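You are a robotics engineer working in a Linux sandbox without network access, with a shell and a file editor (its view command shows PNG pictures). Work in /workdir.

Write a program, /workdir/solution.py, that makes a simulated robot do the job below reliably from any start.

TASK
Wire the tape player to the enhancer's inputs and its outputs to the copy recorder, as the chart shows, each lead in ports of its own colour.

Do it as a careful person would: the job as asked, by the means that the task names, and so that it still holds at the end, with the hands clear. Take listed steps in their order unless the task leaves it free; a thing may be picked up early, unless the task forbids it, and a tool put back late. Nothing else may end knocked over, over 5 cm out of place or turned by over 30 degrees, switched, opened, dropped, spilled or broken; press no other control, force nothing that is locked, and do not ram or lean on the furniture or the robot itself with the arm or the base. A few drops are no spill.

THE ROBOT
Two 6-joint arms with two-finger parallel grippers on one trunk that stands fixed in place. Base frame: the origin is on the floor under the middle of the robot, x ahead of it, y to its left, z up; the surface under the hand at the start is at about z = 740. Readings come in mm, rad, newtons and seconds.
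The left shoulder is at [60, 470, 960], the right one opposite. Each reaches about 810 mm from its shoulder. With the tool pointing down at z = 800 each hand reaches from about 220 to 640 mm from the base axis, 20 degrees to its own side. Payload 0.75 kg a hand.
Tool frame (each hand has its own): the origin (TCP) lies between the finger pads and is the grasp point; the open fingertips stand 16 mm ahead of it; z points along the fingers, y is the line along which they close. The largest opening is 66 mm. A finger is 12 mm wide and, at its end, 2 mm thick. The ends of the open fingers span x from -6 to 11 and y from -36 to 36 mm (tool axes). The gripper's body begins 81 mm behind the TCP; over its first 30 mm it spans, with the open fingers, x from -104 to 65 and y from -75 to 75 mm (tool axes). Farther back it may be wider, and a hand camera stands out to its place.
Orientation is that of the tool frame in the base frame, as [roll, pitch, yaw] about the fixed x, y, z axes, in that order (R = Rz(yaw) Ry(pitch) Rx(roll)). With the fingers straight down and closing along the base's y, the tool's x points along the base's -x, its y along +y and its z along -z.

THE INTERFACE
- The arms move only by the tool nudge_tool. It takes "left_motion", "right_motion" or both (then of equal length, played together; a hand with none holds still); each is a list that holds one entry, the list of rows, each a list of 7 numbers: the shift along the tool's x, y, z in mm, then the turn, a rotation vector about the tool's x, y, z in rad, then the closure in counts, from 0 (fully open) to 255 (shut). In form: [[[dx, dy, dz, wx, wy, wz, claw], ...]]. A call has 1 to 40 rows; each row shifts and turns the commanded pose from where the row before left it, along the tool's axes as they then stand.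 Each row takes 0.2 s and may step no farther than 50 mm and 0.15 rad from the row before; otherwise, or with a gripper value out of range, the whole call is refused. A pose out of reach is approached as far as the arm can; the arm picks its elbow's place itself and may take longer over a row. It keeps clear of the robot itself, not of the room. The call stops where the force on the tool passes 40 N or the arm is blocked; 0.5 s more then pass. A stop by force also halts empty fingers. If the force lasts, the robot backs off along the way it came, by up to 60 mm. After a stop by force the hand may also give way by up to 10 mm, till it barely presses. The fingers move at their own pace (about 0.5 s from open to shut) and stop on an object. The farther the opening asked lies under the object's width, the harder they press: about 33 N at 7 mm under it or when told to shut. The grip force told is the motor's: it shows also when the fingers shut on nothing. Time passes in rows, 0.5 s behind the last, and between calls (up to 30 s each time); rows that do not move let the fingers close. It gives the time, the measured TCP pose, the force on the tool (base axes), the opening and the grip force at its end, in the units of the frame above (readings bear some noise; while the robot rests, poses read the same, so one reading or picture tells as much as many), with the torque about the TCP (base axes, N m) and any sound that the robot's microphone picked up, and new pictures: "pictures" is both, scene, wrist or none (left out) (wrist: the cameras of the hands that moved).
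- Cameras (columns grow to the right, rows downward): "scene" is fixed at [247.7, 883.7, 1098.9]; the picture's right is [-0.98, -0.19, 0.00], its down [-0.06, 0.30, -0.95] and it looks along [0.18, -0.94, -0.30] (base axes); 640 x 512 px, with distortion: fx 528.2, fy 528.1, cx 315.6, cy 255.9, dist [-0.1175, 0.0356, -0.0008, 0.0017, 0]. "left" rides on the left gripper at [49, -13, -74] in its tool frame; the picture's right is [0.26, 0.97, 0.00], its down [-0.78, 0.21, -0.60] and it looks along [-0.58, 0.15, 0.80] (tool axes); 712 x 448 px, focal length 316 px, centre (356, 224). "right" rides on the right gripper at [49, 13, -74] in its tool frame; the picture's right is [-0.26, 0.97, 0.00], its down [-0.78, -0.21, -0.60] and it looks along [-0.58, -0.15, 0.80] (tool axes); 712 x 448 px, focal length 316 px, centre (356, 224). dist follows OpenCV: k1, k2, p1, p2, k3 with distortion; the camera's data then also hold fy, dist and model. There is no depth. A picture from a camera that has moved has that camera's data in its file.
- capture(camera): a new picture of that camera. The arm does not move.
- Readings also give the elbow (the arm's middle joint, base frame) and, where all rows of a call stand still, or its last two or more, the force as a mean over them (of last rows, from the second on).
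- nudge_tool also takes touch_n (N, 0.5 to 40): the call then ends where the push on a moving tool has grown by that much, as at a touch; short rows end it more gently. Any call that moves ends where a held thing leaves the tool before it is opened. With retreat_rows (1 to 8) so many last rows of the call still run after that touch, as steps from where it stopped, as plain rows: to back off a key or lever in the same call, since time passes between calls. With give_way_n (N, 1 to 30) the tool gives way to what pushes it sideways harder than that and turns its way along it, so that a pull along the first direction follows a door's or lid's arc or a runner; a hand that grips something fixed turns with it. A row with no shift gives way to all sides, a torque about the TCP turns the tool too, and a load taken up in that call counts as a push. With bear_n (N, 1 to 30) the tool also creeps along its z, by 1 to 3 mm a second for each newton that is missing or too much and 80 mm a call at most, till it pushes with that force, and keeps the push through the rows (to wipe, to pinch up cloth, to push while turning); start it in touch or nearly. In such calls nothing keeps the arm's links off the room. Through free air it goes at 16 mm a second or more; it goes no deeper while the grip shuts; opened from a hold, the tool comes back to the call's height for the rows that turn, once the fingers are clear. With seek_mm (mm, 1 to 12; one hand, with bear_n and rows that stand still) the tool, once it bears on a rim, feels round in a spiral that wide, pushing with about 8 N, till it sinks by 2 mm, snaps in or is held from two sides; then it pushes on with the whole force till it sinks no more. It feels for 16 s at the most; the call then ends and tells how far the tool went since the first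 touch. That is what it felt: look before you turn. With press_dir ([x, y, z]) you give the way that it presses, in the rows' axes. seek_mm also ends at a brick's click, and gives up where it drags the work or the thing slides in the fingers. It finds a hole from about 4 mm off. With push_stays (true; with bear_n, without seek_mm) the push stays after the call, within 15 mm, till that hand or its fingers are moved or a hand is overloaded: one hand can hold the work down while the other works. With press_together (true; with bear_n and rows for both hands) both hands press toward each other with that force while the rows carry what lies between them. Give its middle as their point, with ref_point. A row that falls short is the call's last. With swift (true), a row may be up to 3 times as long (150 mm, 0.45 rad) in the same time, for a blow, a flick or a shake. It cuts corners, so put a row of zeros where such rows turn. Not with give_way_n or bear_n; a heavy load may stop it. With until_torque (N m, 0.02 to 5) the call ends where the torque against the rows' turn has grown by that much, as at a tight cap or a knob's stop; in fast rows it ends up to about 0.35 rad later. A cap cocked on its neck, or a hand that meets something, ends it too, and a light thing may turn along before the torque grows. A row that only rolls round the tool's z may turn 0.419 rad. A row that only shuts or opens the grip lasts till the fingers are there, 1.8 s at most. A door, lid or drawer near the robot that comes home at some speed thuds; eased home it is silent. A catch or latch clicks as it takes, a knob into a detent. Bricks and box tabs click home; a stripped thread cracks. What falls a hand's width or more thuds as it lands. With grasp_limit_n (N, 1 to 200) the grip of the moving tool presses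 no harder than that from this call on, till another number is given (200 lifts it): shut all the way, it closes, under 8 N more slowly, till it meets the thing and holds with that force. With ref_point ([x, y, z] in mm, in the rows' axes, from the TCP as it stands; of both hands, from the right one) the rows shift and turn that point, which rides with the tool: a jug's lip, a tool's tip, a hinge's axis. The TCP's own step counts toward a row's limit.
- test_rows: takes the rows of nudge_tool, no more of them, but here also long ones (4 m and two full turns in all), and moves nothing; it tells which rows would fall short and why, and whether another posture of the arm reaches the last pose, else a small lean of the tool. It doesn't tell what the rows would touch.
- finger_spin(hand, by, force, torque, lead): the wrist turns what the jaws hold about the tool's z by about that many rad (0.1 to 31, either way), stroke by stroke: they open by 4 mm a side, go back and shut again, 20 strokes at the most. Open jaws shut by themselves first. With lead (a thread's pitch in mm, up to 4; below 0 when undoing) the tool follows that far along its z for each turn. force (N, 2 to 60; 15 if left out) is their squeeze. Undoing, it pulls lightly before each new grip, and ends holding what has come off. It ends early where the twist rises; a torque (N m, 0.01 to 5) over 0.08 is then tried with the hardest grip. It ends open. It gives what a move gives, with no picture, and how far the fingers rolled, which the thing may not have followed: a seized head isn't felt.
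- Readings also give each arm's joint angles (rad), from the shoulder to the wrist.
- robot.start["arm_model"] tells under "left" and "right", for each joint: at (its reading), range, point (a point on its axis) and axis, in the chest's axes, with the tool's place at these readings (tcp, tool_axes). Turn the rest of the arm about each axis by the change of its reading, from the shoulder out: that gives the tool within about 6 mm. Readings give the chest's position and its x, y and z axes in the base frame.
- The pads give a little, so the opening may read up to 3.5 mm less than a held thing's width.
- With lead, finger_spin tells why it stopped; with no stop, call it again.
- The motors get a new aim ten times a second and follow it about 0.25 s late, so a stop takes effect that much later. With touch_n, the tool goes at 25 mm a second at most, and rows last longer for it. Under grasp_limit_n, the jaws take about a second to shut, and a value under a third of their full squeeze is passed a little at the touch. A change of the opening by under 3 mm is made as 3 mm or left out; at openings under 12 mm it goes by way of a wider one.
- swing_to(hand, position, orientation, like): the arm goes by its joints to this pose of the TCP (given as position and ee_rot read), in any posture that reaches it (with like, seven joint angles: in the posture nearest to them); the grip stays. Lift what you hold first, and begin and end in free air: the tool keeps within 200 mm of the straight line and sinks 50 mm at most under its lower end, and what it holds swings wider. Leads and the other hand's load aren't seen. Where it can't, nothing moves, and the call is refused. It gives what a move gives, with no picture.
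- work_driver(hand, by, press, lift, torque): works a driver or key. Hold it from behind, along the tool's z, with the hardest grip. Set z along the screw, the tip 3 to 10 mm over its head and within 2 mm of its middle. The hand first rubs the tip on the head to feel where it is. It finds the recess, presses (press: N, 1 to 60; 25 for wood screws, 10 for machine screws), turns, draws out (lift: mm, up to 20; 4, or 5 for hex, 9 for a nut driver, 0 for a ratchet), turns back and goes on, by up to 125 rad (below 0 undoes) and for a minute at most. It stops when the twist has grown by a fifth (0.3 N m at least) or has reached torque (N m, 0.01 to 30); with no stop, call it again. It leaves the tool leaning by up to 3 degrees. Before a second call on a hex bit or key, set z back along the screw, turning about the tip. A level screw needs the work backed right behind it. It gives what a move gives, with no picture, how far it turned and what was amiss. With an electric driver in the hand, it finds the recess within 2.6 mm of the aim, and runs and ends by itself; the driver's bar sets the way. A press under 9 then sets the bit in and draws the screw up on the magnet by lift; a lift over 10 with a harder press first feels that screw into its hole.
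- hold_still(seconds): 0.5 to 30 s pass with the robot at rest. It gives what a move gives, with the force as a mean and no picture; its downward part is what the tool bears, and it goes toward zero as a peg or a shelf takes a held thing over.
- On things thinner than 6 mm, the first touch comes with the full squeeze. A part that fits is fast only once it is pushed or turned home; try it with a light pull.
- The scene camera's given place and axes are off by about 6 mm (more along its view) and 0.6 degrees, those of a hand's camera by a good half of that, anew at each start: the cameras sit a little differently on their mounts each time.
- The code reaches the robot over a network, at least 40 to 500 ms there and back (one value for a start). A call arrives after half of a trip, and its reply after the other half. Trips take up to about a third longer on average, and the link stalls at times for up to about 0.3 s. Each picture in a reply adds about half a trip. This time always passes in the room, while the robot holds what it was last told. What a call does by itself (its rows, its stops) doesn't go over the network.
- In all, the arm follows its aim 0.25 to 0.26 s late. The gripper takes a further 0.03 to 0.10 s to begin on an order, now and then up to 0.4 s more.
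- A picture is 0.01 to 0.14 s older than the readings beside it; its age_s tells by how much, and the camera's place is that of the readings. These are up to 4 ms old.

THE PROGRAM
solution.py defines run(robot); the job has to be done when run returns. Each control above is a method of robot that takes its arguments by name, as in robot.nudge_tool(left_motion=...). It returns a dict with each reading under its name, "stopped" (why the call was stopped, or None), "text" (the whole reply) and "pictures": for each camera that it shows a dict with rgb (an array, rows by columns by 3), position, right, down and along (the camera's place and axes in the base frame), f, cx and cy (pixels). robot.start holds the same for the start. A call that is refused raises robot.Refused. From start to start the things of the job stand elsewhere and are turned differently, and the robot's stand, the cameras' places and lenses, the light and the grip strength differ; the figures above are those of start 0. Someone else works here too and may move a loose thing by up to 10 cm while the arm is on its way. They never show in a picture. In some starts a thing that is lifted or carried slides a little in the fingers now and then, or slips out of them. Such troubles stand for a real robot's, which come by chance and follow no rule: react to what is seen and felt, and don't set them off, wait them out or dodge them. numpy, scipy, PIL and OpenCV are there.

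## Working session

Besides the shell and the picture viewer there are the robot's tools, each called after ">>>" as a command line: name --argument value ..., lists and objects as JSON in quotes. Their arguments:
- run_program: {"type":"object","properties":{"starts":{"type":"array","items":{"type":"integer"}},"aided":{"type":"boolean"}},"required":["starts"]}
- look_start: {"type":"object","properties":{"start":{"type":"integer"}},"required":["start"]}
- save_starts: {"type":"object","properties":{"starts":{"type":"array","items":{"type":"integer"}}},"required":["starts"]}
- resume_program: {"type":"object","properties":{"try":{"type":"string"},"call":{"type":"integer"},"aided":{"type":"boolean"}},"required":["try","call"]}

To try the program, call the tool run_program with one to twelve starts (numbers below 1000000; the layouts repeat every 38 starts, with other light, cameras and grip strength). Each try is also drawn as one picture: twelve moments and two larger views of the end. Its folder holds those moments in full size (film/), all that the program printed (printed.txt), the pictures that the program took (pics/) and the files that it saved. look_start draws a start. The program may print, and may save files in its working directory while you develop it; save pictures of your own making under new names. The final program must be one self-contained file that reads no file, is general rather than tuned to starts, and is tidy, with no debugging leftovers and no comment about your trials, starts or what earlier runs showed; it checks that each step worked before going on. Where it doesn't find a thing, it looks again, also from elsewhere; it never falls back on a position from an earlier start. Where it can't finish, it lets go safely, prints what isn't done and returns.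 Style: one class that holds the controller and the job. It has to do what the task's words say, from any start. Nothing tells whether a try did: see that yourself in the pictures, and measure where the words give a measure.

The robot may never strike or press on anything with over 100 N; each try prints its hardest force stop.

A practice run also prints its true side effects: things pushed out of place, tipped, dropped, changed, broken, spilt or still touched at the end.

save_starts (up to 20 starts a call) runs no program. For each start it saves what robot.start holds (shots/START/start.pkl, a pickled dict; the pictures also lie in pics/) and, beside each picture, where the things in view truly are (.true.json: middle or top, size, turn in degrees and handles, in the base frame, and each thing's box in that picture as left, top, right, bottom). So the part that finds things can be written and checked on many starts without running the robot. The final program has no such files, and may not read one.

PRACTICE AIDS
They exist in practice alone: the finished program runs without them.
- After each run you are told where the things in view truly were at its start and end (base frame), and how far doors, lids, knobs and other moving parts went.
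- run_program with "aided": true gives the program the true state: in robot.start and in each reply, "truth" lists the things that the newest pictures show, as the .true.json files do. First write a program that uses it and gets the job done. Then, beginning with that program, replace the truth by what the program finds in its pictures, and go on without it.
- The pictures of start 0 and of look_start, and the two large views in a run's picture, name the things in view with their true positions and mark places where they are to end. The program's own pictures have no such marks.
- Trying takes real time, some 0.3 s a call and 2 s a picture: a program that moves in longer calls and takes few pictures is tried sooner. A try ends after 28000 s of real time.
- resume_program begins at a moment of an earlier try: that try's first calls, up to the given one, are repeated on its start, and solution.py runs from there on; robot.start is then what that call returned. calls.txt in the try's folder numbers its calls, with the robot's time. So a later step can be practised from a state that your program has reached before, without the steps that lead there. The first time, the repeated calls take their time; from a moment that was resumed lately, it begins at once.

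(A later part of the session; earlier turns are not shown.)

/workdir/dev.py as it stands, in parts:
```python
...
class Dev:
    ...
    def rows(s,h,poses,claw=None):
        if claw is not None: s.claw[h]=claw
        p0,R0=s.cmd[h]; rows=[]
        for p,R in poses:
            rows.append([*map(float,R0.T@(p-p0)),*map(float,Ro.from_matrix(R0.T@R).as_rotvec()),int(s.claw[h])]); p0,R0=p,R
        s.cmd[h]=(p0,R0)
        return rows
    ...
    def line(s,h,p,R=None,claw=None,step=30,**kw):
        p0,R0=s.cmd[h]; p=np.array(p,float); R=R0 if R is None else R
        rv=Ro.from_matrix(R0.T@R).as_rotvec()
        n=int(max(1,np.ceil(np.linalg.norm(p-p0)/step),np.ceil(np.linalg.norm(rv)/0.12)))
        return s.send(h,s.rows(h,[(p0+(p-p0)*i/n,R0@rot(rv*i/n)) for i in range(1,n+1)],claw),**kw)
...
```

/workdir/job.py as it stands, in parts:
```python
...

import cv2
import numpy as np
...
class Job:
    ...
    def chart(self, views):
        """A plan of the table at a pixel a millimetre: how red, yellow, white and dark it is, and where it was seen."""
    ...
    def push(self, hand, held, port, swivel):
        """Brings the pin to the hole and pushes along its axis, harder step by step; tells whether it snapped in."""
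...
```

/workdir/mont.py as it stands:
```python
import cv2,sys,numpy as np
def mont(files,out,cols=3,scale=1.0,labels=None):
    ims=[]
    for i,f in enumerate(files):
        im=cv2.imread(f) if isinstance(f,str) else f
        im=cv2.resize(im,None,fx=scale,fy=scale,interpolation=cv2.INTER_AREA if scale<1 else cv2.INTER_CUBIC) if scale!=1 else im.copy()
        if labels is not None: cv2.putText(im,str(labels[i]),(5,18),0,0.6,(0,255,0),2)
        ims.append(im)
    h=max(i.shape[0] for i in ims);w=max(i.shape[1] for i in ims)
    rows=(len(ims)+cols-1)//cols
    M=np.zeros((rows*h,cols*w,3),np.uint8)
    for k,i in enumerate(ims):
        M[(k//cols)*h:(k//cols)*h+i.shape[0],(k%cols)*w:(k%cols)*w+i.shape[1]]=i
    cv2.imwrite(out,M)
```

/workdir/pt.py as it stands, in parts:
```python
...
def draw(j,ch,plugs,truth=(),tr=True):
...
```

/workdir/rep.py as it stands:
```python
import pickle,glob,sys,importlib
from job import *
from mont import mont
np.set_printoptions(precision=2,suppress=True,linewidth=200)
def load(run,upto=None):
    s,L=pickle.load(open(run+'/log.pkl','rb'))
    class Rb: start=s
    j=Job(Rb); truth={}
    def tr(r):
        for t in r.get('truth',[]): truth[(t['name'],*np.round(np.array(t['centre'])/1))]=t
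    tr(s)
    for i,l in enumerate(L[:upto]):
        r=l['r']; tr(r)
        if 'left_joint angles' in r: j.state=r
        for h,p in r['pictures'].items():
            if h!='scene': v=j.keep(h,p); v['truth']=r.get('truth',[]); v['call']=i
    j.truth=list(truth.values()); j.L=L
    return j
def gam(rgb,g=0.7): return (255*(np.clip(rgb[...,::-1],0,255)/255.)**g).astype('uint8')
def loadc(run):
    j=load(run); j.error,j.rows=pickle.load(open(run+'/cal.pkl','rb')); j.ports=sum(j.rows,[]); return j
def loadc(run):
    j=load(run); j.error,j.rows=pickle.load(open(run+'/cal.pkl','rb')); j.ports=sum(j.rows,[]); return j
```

View /workdir/v/a.png

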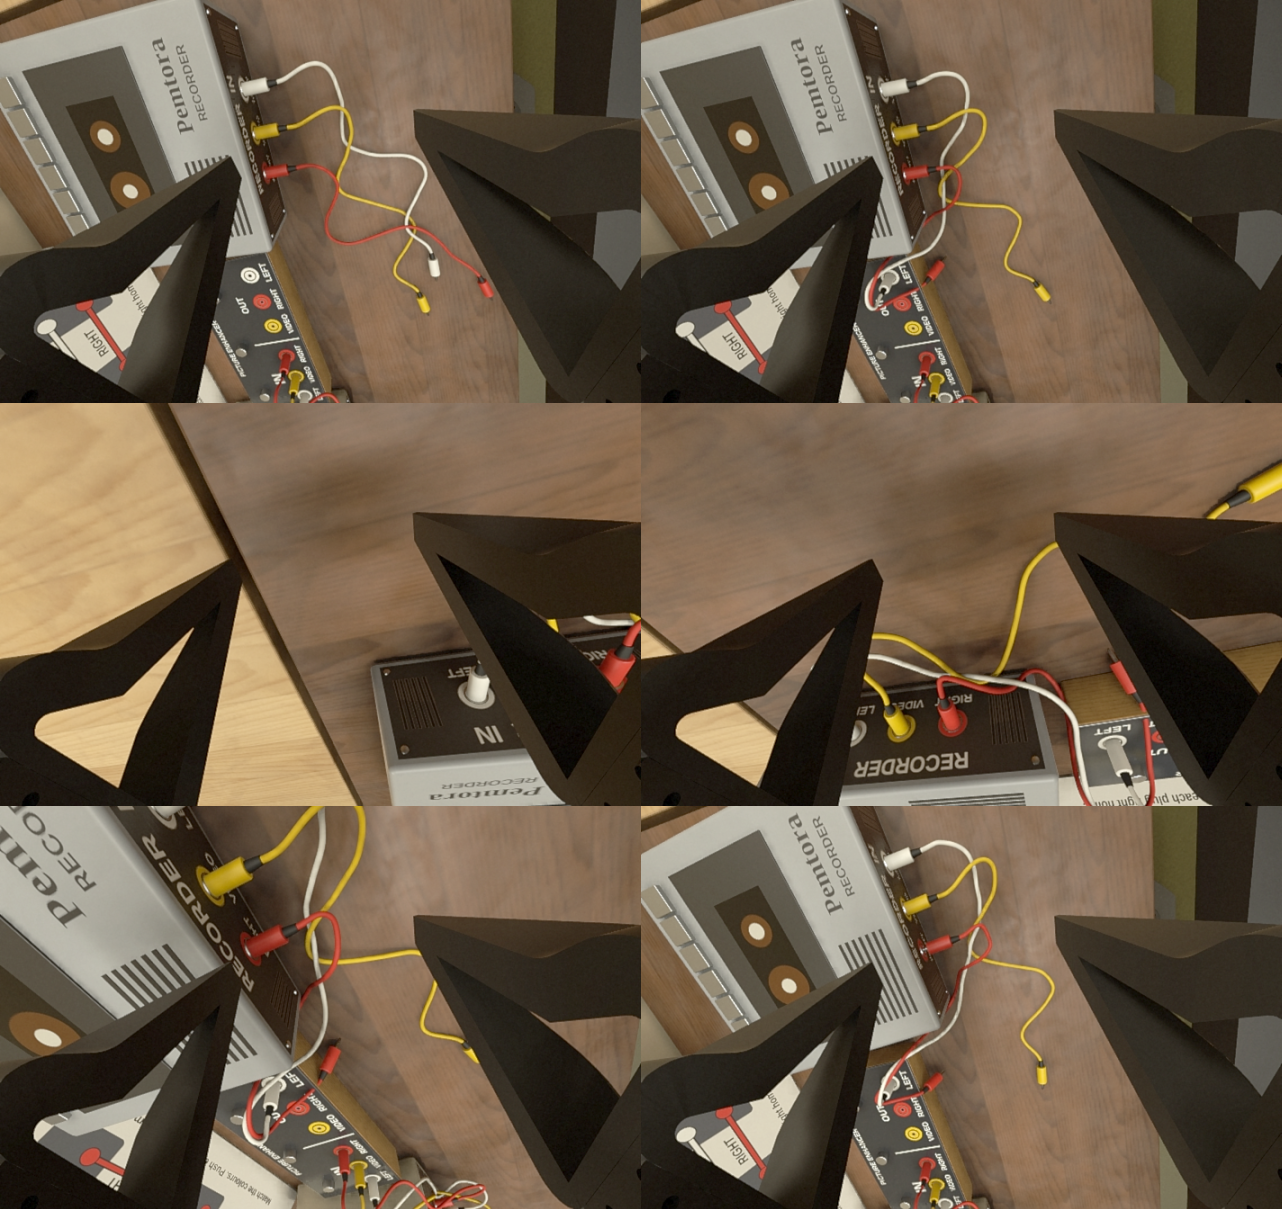

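```bash
cd /workdir && cat > drag.py <<'E'
from rep import *
from pt import draw
import re,sys
ims=[];lab=[]
for run in sorted(glob.glob('runs/%s_*'%sys.argv[1])):
    j=loadc(run); lines=open(run+'/out.txt').read().split('\n')
    ev=[]
    for l in lines:
        w=l.split()
        if len(w)>2 and w[1]=='plugs': ev.append(dict(n=int(w[2]),pl=[(m[0],*map(int,m[1:])) for m in re.findall(r'(\w)\((-?\d+),(-?\d+),(-?\d+);(\d+),(-?\d+)',l)],snap=False,plan=None))
        elif len(w)>2 and w[1]=='plan': ev[-1]['plan']=w[2:4]
        elif 'heard: snap' in l: ev[-1]['snap']=True
    for a,b in zip(ev,ev[1:]):
        hand=j.views[a['n']-1]['hand']
        if not(a['snap'] and a['plan'][1]=='enh' and j.views[b['n']-1]['hand']==hand): continue
        out=[];mx=0
        for p in a['pl']:
            if p[5]>0 and p[0]!=a['plan'][0][0]:
                c=[q for q in b['pl'] if q[0]==p[0] and q[5]>0]
                d=(c[0][1]-p[1],c[0][2]-p[2]) if c else (999,0); out.append((p[0],d)); mx=max(mx,np.hypot(*d))
        print(run[-2:],hand[0],a['plan'][0][0],out,end=' | ')
        if a['plan'][0]=='white':
            for p in j.ports: p['filled']=False
            ch=j.chart(j.views[a['n']-3:a['n']]); im=draw(j,ch,[],tr=False)
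            y=j.rows[0 if hand=='left' else 3][1]['place']; c=int(700-y[1]); r=int(720-y[0])
            im=im[max(r-30,0):r+320,c-130:c+400] if hand=='left' else im[max(r-30,0):r+320,c-400:c+130][:,::-1]
            ims.append(im); lab.append(run[-2:]+hand[0]+' '+' '.join('%s%d,%d'%(k,*d) for k,d in out))
    print()
mont(ims,'v/a.png',4,0.8,lab)
E
python3 drag.py 024
```

```text
38 l w [('y', (-3, -8)), ('r', (1, -1))] | 38 l y [('r', (-3, -2))] | 38 r w [('r', (-3, 2)), ('y', (0, -14))] | 38 r r [('y', (0, -2))] | 
39 l w [('y', (0, 0)), ('r', (1, 0)), ('r', (-191, -88))] | 39 l y [('r', (-1, 0))] | 39 r w [('y', (1, 5)), ('r', (3, 8))] | 39 r r [('y', (-1, 1))] | 
40 l w [('y', (3, 35)), ('r', (0, 1))] | 40 l y [('r', (1, -1))] | 40 r w [('y', (28, -32))] | 40 r r [('y', (1, -1)), ('y', (-103, 220)), ('w', (0, 1)), ('y', (-112, 200)), ('w', (2, 22))] | 
41 l w [('y', (1, 8)), ('r', (3, -6))] | 41 l y [('r', (1, -2))] | 41 r w [('y', (2, 1)), ('r', (8, -14))] | 41 r r [('y', (-1, 0))] | 
42 l w [('y', (1, 0)), ('r', (0, -2))] | 42 l y [('r', (0, 0))] | 42 r w [('y', (0, 1)), ('r', (-1, 5))] | 42 r r [('y', (0, -1))] | 
43 l w [('r', (-2, -1)), ('y', (1, 1))] | 43 l y [('r', (0, 0))] | 43 r w [('y', (1, -2)), ('r', (0, -3))] | 43 r r [('y', (-4, 9))] | 
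44 l w [('y', (-1, -1)), ('r', (6, 16))] | 44 l y [('r', (47, -28))] | 44 r w [('y', (0, 0)), ('r', (0, 0))] | 44 r r [('y', (0, 1))] | 
45 l w [('y', (0, 0)), ('r', (-1, 0))] | 45 l y [('r', (0, -1))] | 45 r w [('y', (0, -1)), ('r', (-1, -1))] | 45 r r [('y', (999, 0))] | 
46 l w [('y', (1, 6)), ('r', (5, 18))] | 46 l y [('r', (0, 2))] | 46 r w [('y', (-2, 3)), ('r', (-13, 9))] | 46 r r [('y', (0, -2))] | 
48 l w [('y', (0, 0)), ('r', (-14, -14))] | 48 l y [('r', (-4, -2))] | 48 r w [('y', (-1, 2)), ('r', (-2, 1))] | 48 r r [('y', (1, 0))] | 
50 l w [('y', (0, 1)), ('r', (0, 0))] | 50 l y [('r', (-8, -3))] | 50 r w [('y', (0, 4)), ('r', (0, 1))] | 50 r r [('y', (2, 10))] | 
54 l w [('y', (0, 0)), ('r', (-1, 1))] | 54 l y [('r', (0, 2))] | 54 r w [('y', (-1, 8)), ('r', (-1, 0))] | 54 r r [('y', (13, 20))] | 
```

View /workdir/v/a.png

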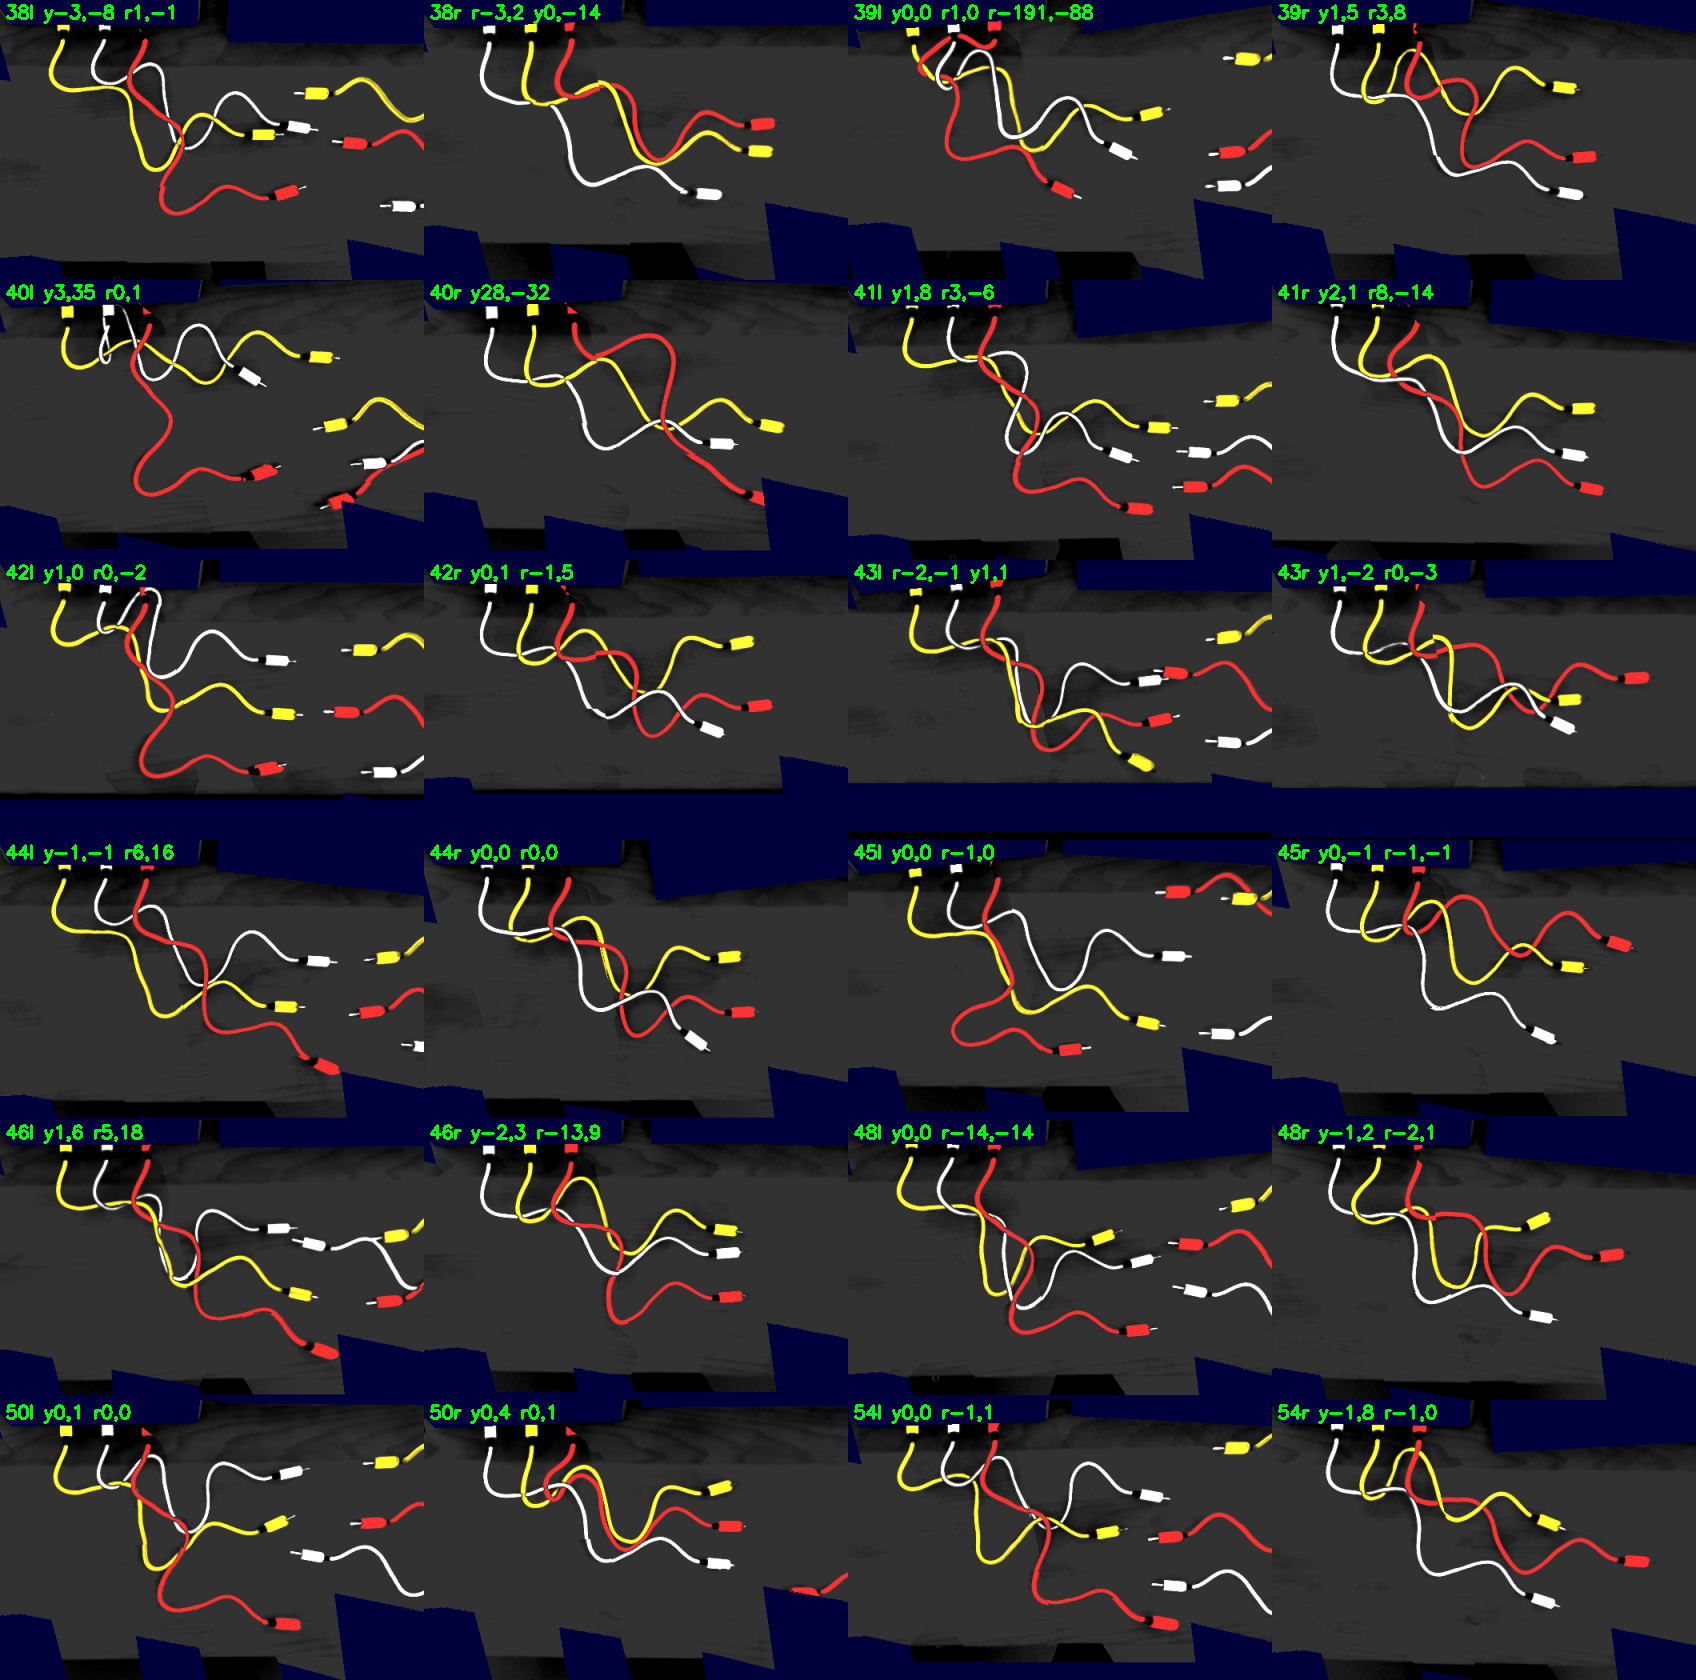

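```bash
cd /workdir && cat > ps.py <<'E'
import glob,re,sys,numpy as np
np.set_printoptions(precision=1,suppress=True)
R=[]
for run in sorted(glob.glob('runs/%s_*'%sys.argv[1])):
    print(run[-6:],end=' ')
    for l in open(run+'/out.txt'):
        w=l.split()
        if len(w)<2: continue
        if w[1]=='plan': tag=w[2][0]+w[3][0]; n=0
        if w[1]=='hole': hole=None if 'None' in l else np.array(re.findall(r'-?\d+\.\d*',l),float)
        if w[1]=='seating': sw=l.split()[-1].strip(')')
        if w[1]=='push':
            v=np.array(re.findall(r'-?\d+\.\d*',l),float); ok='snap' in l
            R.append((tag[1]=='e',hole is not None,n,ok,*v[:3]))
            if n==0: print('|',tag,sw,end=' ')
            print(('H' if hole is not None else 'n')+('+' if ok else '(%.1f,%.1f)'%tuple(v[:2])),end=' '); n+=1
    print()
R=np.array(R,float)
for e in (0,1):
    for h in (0,1):
        m=(R[:,0]==e)&(R[:,1]==h); print('enh' if e else 'deck','hole' if h else 'none',m.sum(),R[m,3].mean().round(2),'first',(m&(R[:,2]==0)).sum(),R[m&(R[:,2]==0),3].mean().round(2))
lat=np.hypot(R[:,4],R[:,5])
for a in np.arange(0,4,.5): m=(lat>=a)&(lat<a+.5)&(R[:,2]<2); print(a,m.sum(),R[m,3].mean().round(2) if m.any() else '',end=' ; ')
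E
python3 ps.py 024; grep -h "near .*\[\]" runs/024_*/out.txt | wc -l; grep -h "shut" runs/024_*/out.txt | awk '{print $NF}' | sort -n | uniq -c | tr '\n' ';' | tr -s ' '
```

```text
tart38 | wd 20 H+ | rd 10 H+ | yd 20 H+ | we 0 H(-0.8,-0.9) H(0.1,-1.3) H(-0.8,0.4) H(0.1,0.3) H+ | ye 0 H+ | re 10 H+ | yd -20 H(0.7,1.2) H(-0.7,1.1) H(1.4,-0.3) H+ | rd -20 H+ | wd -30 H+ | we 10 H(-2.6,1.5) H(-1.3,2.9) n+ | re 0 H(-0.3,1.7) H(-1.2,0.4) H(-1.3,0.9) H(-1.7,1.4) H+ | ye 0 H+ 
tart39 | rd 10 n(1.6,-3.5) H(-0.0,-2.5) H+ | yd 10 H+ | wd 10 H+ | we 0 H(-1.7,-1.7) H+ | ye 20 H+ | rd -30 H+ | wd -30 H+ | yd -30 H(1.5,0.1) H+ | we 20 n(0.0,-0.1) H(-0.4,-0.4) H+ | re 10 n(-1.0,-0.1) H+ | ye 10 H+ 
tart40 | rd 20 H+ | yd 30 H+ | wd 30 H+ | we -10 H+ | ye 0 n(-1.1,-0.1) | ye -10 H(-0.1,0.5) n(0.7,0.3) n(-0.0,0.8) H+ | re 0 H+ | yd -10 H+ | rd -10 H(1.4,0.8) H+ | wd -20 H+ | we 0 H+ | re 0 n+ 
tart41 | rd 10 H(0.3,-2.1) H+ | yd 20 H+ | wd 10 H(0.2,-1.1) H+ | we 0 H(-0.2,0.1) H+ | ye 0 H+ | re 20 n+ | yd -30 H(0.6,-0.1) H+ | rd -30 H+ | wd -30 H(4.4,-0.3) H(4.0,-2.1) H+ | we 10 H+ | re 10 H(-2.2,1.0) n+ | ye 10 H+ 
tart42 | yd 30 H+ | rd 20 H+ | wd 20 H+ | we 0 H+ | ye 0 H+ | re 0 H(-0.2,-1.8) H+ | yd -20 H+ | rd -10 H+ | wd -20 n+ | we 0 H(-0.4,-0.2) n+ | re 0 H+ | ye 0 H+ 
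tart43 | yd 20 H+ | wd 20 H+ | rd 10 n+ | we 0 n(-0.8,0.8) H(-0.8,1.3) H(-0.5,0.2) H+ | ye 0 H(-0.6,0.4) n(-0.0,0.4) H(-0.1,0.7) H(-1.1,2.6) n(0.1,1.0) n(0.5,0.2) | ye 0 H(-0.5,0.9) H(-0.9,0.2) H(-0.3,-0.3) H+ | re 0 H+ | rd -10 H+ | yd -20 H+ | wd -20 H+ | we 0 H(-1.2,-0.6) H+ | re 0 H+ | ye 0 H+ 
tart44 | wd 30 H+ | yd 30 H+ | rd 20 H+ | we -10 H(-1.4,1.2) H+ | ye -10 H+ | re 0 H+ | yd -20 H+ | rd -10 H(0.3,0.2) H+ | wd -20 H(1.0,1.2) H+ | we 0 H+ | re 0 H+ | ye 0 H+ 
tart45 | rd 10 H+ | yd 20 H+ | wd 10 H(0.7,-0.7) H+ | we 0 H(-1.8,-0.8) H(-1.5,-0.3) H(-1.8,-0.4) H+ | ye 0 n+ | re 0 H+ | wd -30 H+ | rd -20 H+ | yd -30 H+ | we 0 H(-1.3,1.2) H+ | re 0 H(-1.5,2.2) H(0.4,-0.0) H(-2.0,1.3) H(-0.8,1.2) H+ | ye 0 H(-0.6,1.1) | ye 0 H+ 
tart46 | rd 20 H+ | yd 20 H+ | wd 20 H+ | we 0 H+ | ye 0 H+ | re 0 n+ | yd -20 H+ | rd -20 H+ | wd -30 H+ | we 10 H+ | re 0 H+ | ye 0 H(-0.9,-0.6) H+ 
tart48 | yd 10 H(0.6,-1.5) H+ | wd 10 H+ | rd 10 H(1.4,-0.8) H(0.9,-0.6) H+ | we 0 H+ | ye 20 H(-0.2,-0.7) H+ | re 30 H+ | rd -30 n+ | wd -30 H+ | yd -20 n(0.4,-0.1) n(0.5,0.7) H(-0.2,1.1) H(-0.1,-0.5) n(0.6,-0.5) H(0.5,1.6) | yd -30 n+ | we 20 H(-0.0,-0.9) H(0.1,-2.0) H(-1.0,-1.6) n(0.4,-1.0) n(0.8,-1.2) n+ | re 10 n(-0.7,-1.3) H(-0.7,-0.8) n+ | ye 10 H(0.6,-1.0) H(-0.3,0.7) H(1.0,0.5) H(-0.4,0.1) n+ 
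tart50 | rd 10 H+ | yd 20 H+ | wd 20 H+ | we 0 H+ | ye 20 H+ | wd -30 H+ | yd -30 n(1.6,0.7) H+ | rd -20 H+ | we 10 H(-0.2,0.3) H(-0.9,0.1) H+ | re 10 H+ | ye 0 H+ 
tart54 | rd 0 H+ | yd 10 H+ | wd 10 H+ | we 0 H+ | ye 20 H+ | re 30 H(-2.2,-2.1) H+ | rd -30 H+ | wd -30 H+ | yd -30 H(1.2,-0.6) H+ | we 10 H(-1.8,0.3) H(-0.8,0.3) H+ | re 10 H+ | ye 10 H(-1.0,-0.3) H+ 
deck none 9 0.44 first 7 0.57
deck hole 89 0.76 first 66 0.8
enh none 22 0.45 first 9 0.44
enh hole 111 0.53 first 63 0.6
0.0 30 0.73 ; 0.5 72 0.82 ; 1.0 49 0.61 ; 1.5 23 0.39 ; 2.0 7 0.43 ; 2.5 2 0.0 ; 3.0 3 0.0 ; 3.5 1 0.0 ; 2
 10 0.0; 1 1.8; 2 1.9; 1 2.7; 13 11.2; 15 11.3; 21 11.4; 55 11.5; 59 11.6; 21 11.7; 47 11.8; 1 12.8;
```

```bash
cd /workdir && cat > ps2.py <<'E'
import glob,re,sys,numpy as np,pickle
import matplotlib; matplotlib.use('Agg'); import matplotlib.pyplot as plt
np.set_printoptions(precision=1,suppress=True)
R=[]
M=np.r_[np.zeros((2,2)),1.7*np.array([[0,1],[0,-1],[1,0],[-1,0]])]
for run in sorted(glob.glob('runs/%s_*'%sys.argv[1])):
    k=0
    for l in open(run+'/out.txt'):
        w=l.split()
        if len(w)<2: continue
        if w[1]=='plan': tag=w[2][0]+w[3][0]; n=0
        if w[1]=='hole': hole=None if 'None' in l else np.array(re.findall(r'-?\d+\.\d*',l),float)
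        if w[1]=='inspect': ih=np.array(re.findall(r'-?\d+\.\d*',l),float); vw=int(w[2])
        if w[1]=='push':
            a,b=l.split(']] [') if ']] [' in l else re.split(r'(?<=\d)\] \[',l,1)
            v=np.array(re.findall(r'-?\d+\.\d*',a),float); e=np.array(re.findall(r'-?\d+\.\d*',b),float); ok='snap' in l
            R.append(dict(run=run,enh=tag[1]=='e',hole=hole,n=n,ok=ok,first=v[:3],trail=v[3:],end=e[:3],miss=M[n],ih=ih,view=vw,right=k>=6,call=int(w[0]))); n+=1; k+=ok
pickle.dump(R,open('v/push.pkl','wb'))
f,ax=plt.subplots(2,4,figsize=(16,8))
for e in (0,1):
    for r in R:
        if r['enh']!=e or r['hole'] is None: continue
        c='g' if r['ok'] else 'r'; p=r['first'][:2]+r['miss']
        ax[e,int(r['right'])].plot(*p,c+'o',ms=4)
        if r['ok']: ax[e,2].plot(*(r['end'][:2]+r['miss']),'bo' if r['right'] else 'co',ms=4)
        ax[e,3].plot(r['first'][2] if not r['ok'] else r['end'][2]-13,p[0],c+'o',ms=4)
    for a in ax[e,:3]: a.set_xlim(-4,4); a.set_ylim(-4,4)
for a in ax.ravel(): a.grid()
plt.tight_layout(); plt.savefig('v/a.png',dpi=80)
for r in R:
    if r['run'][-2:] in('48','43') and r['enh']: print(r['run'][-2:],r['view'],r['n'],int(r['ok']),r['hole'],r['first'],r['trail'],r['end'],r['ih'][:5])
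E
python3 ps2.py 024
```

```text
Traceback (most recent call last):
  File "/workdir/ps2.py", line 2, in <module>
    import matplotlib; matplotlib.use('Agg'); import matplotlib.pyplot as plt
    ^^^^^^^^^^^^^^^^^
ModuleNotFoundError: No module named 'matplotlib'
```

View /workdir/v/a.png

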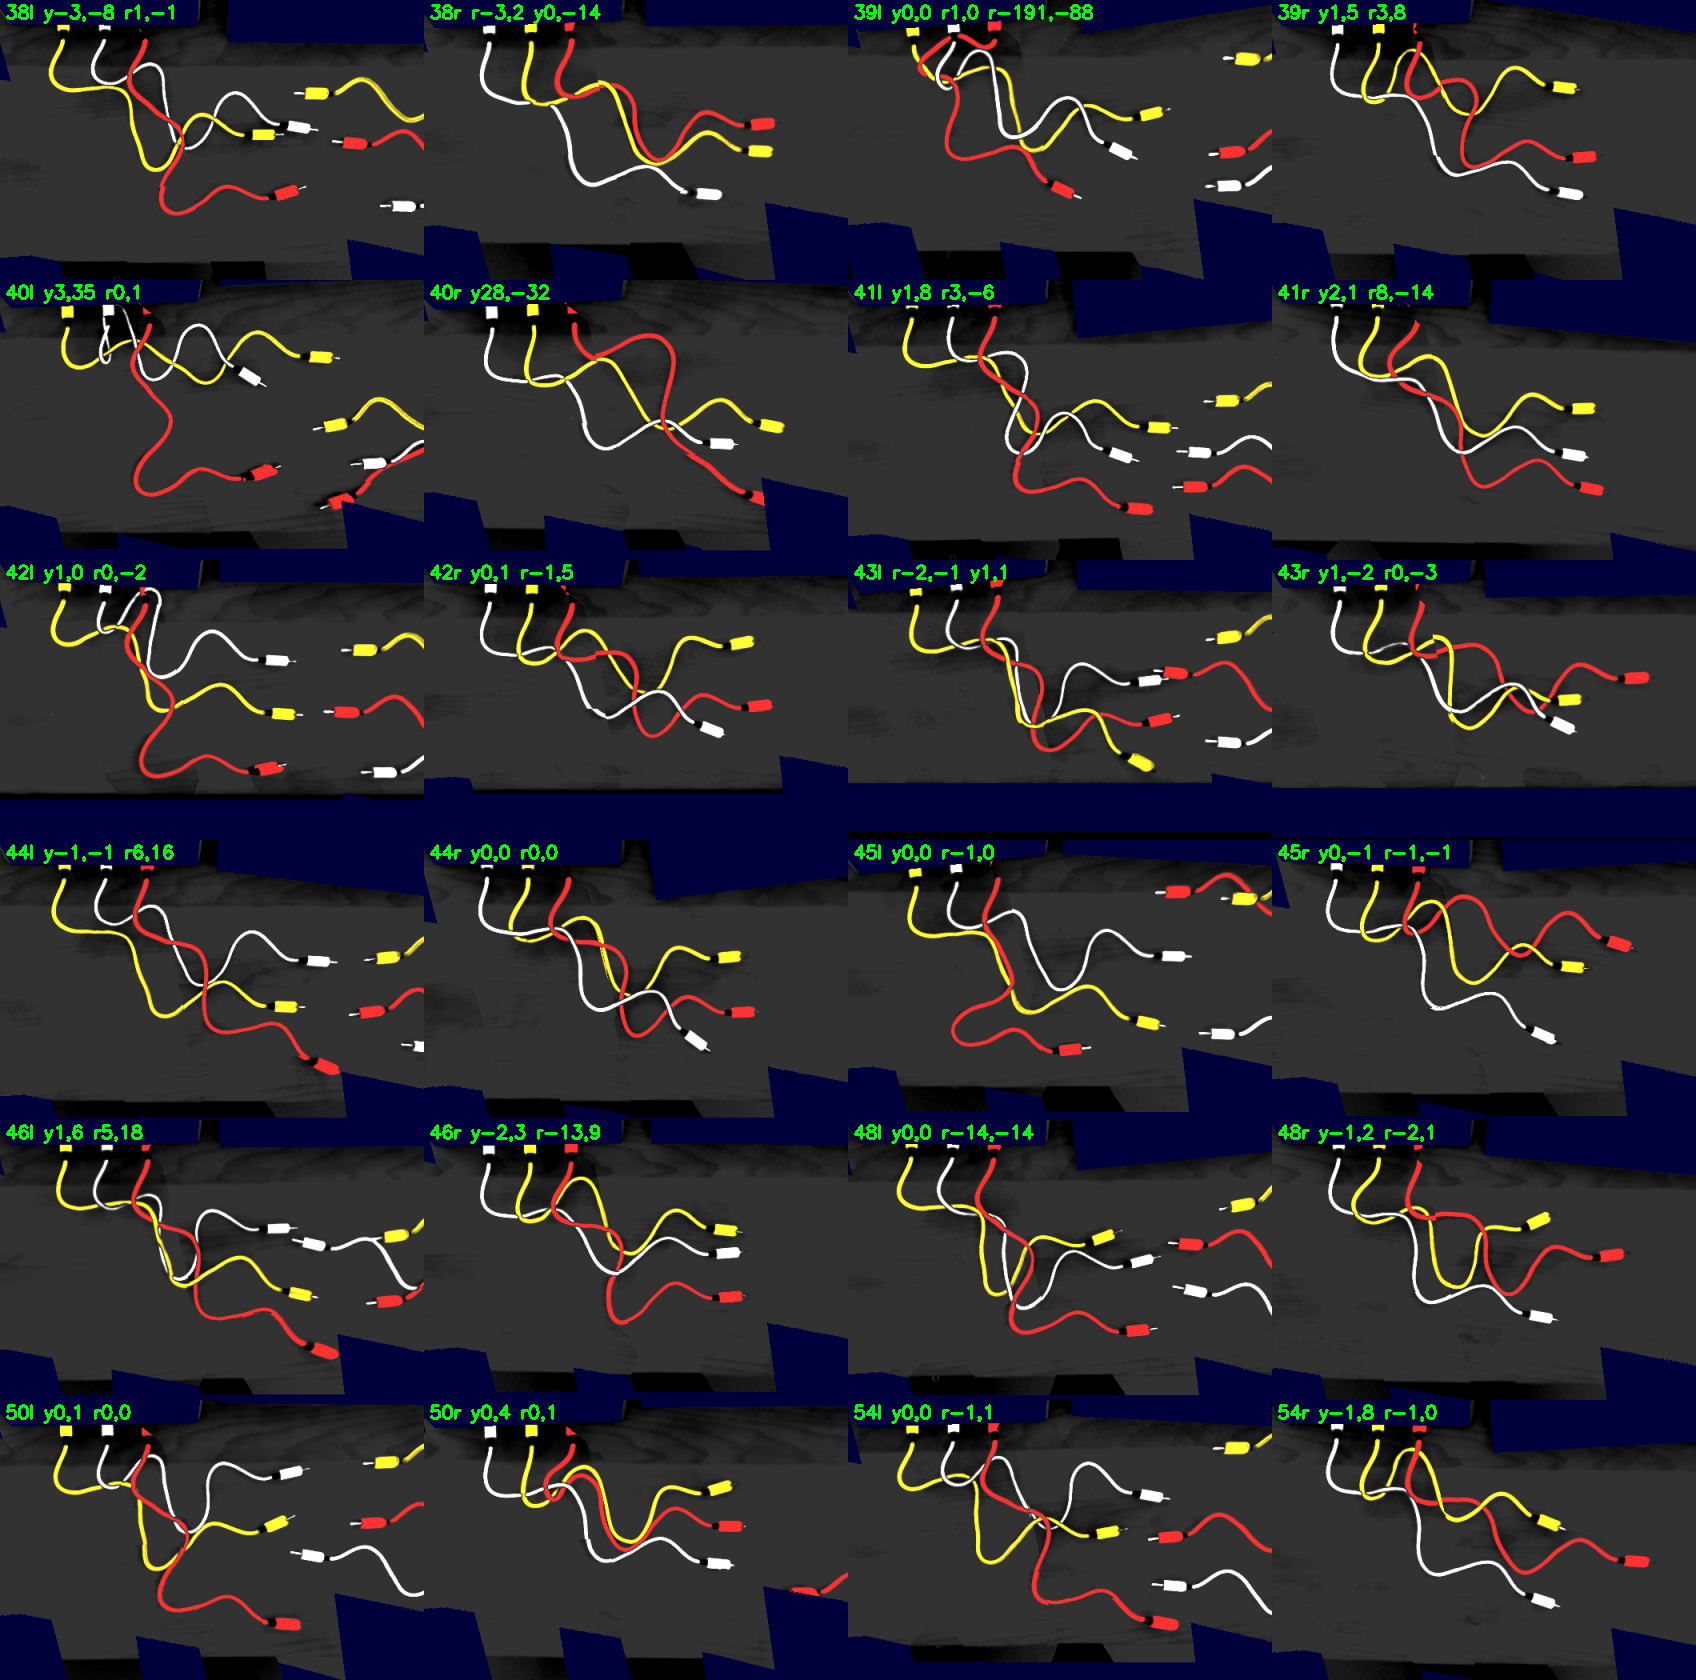

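```bash
cd /workdir && python3 - <<'E'
s=open('ps2.py').read()
s=s.replace("import matplotlib; matplotlib.use('Agg'); import matplotlib.pyplot as plt","import cv2")
a=s.index("f,ax=plt")
s=s[:a]+'''
im=np.full((600,1200,3),255,np.uint8)
def P(e,k,p,c): cv2.circle(im,(int(k*300+150+p[0]*36),int(e*300+150-p[1]*36)),3,c,-1)
for e in (0,1):
    for k in range(4):
        for t in range(-4,5):
            c=(0,0,0) if t==0 else (220,220,220)
            cv2.line(im,(k*300+150+t*36,e*300+6),(k*300+150+t*36,e*300+294),c); cv2.line(im,(k*300+6,e*300+150+t*36),(k*300+294,e*300+150+t*36),c)
    for r in R:
        if r['enh']!=e or r['hole'] is None: continue
        c=(0,170,0) if r['ok'] else (0,0,255); p=r['first'][:2]+r['miss']
        P(e,int(r['right']),p,c)
        if r['ok']: P(e,2,r['end'][:2]+r['miss'],(255,0,0) if r['right'] else (200,200,0))
        P(e,3,(p[0],r['first'][2] if not r['ok'] else r['end'][2]-13),c)
cv2.imwrite('v/p.png',im)
for r in R:
    if r['run'][-2:] in sys.argv[2:] and r['enh']: print(r['run'][-2:],r['view'],r['n'],int(r['ok']),r['hole'],r['first'],r['trail'],r['end'],r['ih'][:5])
'''
open('ps2.py','w').write(s)
E
python3 ps2.py 024 48 43
```

```text
43 62 0 0 None [-0.8  0.8  2.1] [2.3 2.5 2.3] [-1.2  0.3  2.3] [ 3.   1.6 13.6  2.6 42.4]
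43 63 1 0 [ 0.3 -0.5  0. ] [-0.8  1.3  1.1] [1.5 1.1 1.5] [-1.2  1.6  1.5] [ 3.4  1.2 12.5  1.7 41.9]
43 64 2 0 [-0. -1.  0.] [-0.5  0.2  1.8] [1.4 1.9 1.6] [-0.3  0.2  1.6] [ 3.1  1.4 13.   1.8 41.8]
43 65 3 1 [0.7 0.  0. ] [-0.9 -0.1  1.9] [ 2.3  3.   5.   9.2 11.4 15.6] [-0.7  0.4 15.6] [ 3.3  1.3 12.9  1.8 42.4]
43 75 0 0 [ 0.7 -0.2  0. ] [-0.6  0.4  2.2] [3.2 3.2 2.9] [-1.2  0.9  2.9] [ 0.9  1.6 15.8  1.4 40.5]
43 76 1 0 None [-0.   0.4  3.5] [3.5 3.5 3. ] [-0.4  0.   3. ] [ 0.8  1.6 15.9  1.5 40.5]
43 77 2 0 [ 0.  -1.1  0. ] [-0.1  0.7  3.8] [3.1 4.  3.6 3.2] [-1.4 -0.2  3.2] [ 0.9  1.7 16.   1.9 40.6]
43 78 3 0 [ 0.  -1.3  0. ] [-1.1  2.6  2.9] [ 3.6  4.4  7.4 10.4 10.  11.1 11.4 12.7 12.7] [-0.1  0.6 12.7] [ 1.   1.7 15.9  1.8 39. ]
43 79 4 0 None [0.1 1.  3. ] [3.  2.8 3. ] [-0.2  1.   3. ] [ 1.9  1.6 14.8  2.1 44.8]
43 80 5 0 None [0.5 0.2 2.6] [2.3 2.4 2.1] [ 0.3 -0.3  2.1] [ 2.5  1.7 14.5  2.4 46. ]
43 86 0 0 [3.8 0.6 0. ] [-0.5  0.9  1. ] [2.2 1.9 1.7] [-0.8  1.7  1.7] [ 3.1  1.2 11.6  1.2 40.1]
43 87 1 0 [3.8 0.4 0. ] [-0.9  0.2  1.4] [2.2 2.2 2. ] [-1.1 -0.1  2. ] [ 3.2  1.2 11.5  1.4 40.4]
43 88 2 0 [3.4 0.3 0. ] [-0.3 -0.3  1.8] [1.7 2.2 2. ] [-1.2 -0.4  2. ] [ 3.4  1.3 11.6  1.3 41. ]
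43 89 3 1 [2.9 0.4 0. ] [-0.3  0.6  2.8] [ 3.8  5.1  9.  10.5 11.3 15.3] [-0.6  0.7 15.3] [ 3.4  1.2 11.5  1.5 40.9]
43 95 0 1 [3.2 0.9 0. ] [ 0.2 -0.9  2.9] [ 4.6  6.9 11.4 11.9 13.  17.2] [-1.5 -1.9 17.2] [ 1.8  1.5 15.4  0.6 30.4]
43 145 0 0 [ 0.9  0.6 -0. ] [-1.2 -0.6  1.2] [1.6 1.6 1.4] [-1.7 -0.6  1.4] [ 1.4 -0.4 13.3 -0.7 40.3]
43 146 1 1 [ 1.3  1.3 -0. ] [-0.5 -0.3  2. ] [ 1.9  1.9  4.4  8.6 11.  14.5] [ 0.7  0.1 14.5] [ 2.5 -0.5 13.1 -0.9 43.3]
43 152 0 1 [2.  1.8 0. ] [-0.7 -0.1  3.2] [ 2.9  2.7  8.6 11.2 15.5] [-0.7 -0.2 15.5] [ 2.5 -0.3 10.8 -0.5 31.6]
43 158 0 1 [ 3.2  1.4 -0. ] [-0.9 -0.2  1.3] [ 2.9  4.8  9.9 10.7 14.5] [-1.1  0.6 14.5] [ 3.2 -0.3 11.3 -0.1 41.6]
48 74 0 1 [-1.7  0.6  0. ] [-2.  -1.   0.9] [ 3.1  5.   8.2  9.   9.8 14.1] [-1.8 -1.3 14.1] [ 3.8  0.6 13.2  2.1 31.4]
48 80 0 0 [-1.  -0.4  0. ] [-0.2 -0.7  2. ] [0.8 1.5 0.9] [-1.6 -0.9  0.9] [ 2.3  0.4 13.6  1.6 31.3]
48 81 1 1 [-0.2 -0.4  0. ] [-1.3  0.   1.9] [ 2.6  3.4  7.5  9.4  9.6 13.9] [-1.6  0.  13.9] [ 2.5  0.3 13.4  0.6 31.6]
48 87 0 1 [-1.6 -0.8  0. ] [-0.7 -0.6  1. ] [ 1.6  1.5  5.1  8.5 10.7 15.1] [-0.5  0.5 15.1] [ 3.2  0.3 16.3  0.5 31.2]
48 138 0 0 [ 0.5 -0.   0. ] [-0.  -0.9  3.2] [3.4 3.3 3.1] [-1.6  0.9  3.1] [ 1.4 -1.2 15.1 -2.2 40.7]
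48 139 1 0 [-0.4  0.5 -0. ] [ 0.1 -2.   3. ] [3.1 3.1 3.3 2.9] [-0.8 -2.4  2.9] [ 2.1 -1.4 15.5 -2.8 43.3]
48 140 2 0 [0.5 1.2 0. ] [-1.  -1.6  3. ] [3.7 3.6 3.2 3.4] [-1.3 -2.   3.4] [ 2.1 -1.5 15.9 -2.6 43.6]
48 141 3 0 None [ 0.4 -1.   3.7] [3.2 3.2 3. ] [-1.6 -0.6  3. ] [ 2.2 -1.4 15.8 -2.5 43.5]
48 142 4 0 None [ 0.8 -1.2  3.7] [4.3 4.1 3.7 3.7] [ 0.3 -0.4  3.7] [ 2.3 -1.5 16.2 -2.7 44.1]
48 143 5 1 None [-0.6 -0.   4.1] [ 4.4  4.7  7.4 11.4 12.9 12.9 17. ] [-1.5  1.7 17. ] [ 2.2 -1.6 16.2 -2.7 43.9]
48 149 0 0 None [-0.7 -1.3  2. ] [1.4 2.1 2.1] [-1.2 -1.1  2.1] [ 3.  -1.1 12.9 -2.8 43. ]
48 150 1 0 [0.1 0.1 0. ] [-0.7 -0.8  2. ] [3.  2.9 2.7] [-0.9 -0.9  2.7] [ 2.4 -1.2 13.8 -2.  42.8]
48 151 2 1 None [1.5 0.1 2.2] [ 3.2  3.6  6.3  9.2 11.4 12.3 15.3] [-1.2  0.1 15.3] [ 2.7 -1.1 13.5 -2.  43. ]
48 157 0 0 [ 1.8  0.3 -0. ] [ 0.6 -1.   1.8] [1.6 1.3 2.2] [ 0.1 -1.2  2.2] [ 3.8 -0.9 12.1 -1.5 41.8]
48 158 1 0 [1.  0.4 0. ] [-0.3  0.7  1.8] [2.4 2.4 2.8] [-1.3  0.2  2.8] [ 3.8 -0.9 12.1 -1.9 41.8]
48 159 2 0 [ 1.2  1.  -0. ] [1.  0.5 1.8] [1.9 2.2 2.5] [0.1 0.  2.5] [ 3.7 -0.9 12.1 -2.  41.3]
48 160 3 0 [ 1.2  0.3 -0. ] [-0.4  0.1  1.7] [2.  1.7 1.7] [-0.5  0.2  1.7] [ 3.8 -0.7 12.  -1.5 41.7]
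48 161 4 1 None [-0.7 -0.2  1.9] [ 2.1  2.1  3.2  6.   9.4 11.1 15.8] [-1.8  0.8 15.8] [ 3.8 -0.7 12.1 -1.  41.9]/workdir/ps2.py:15: DeprecationWarning: 'maxsplit' is passed as positional argument
  a,b=l.split(']] [') if ']] [' in l else re.split(r'(?<=\d)\] \[',l,1)
```

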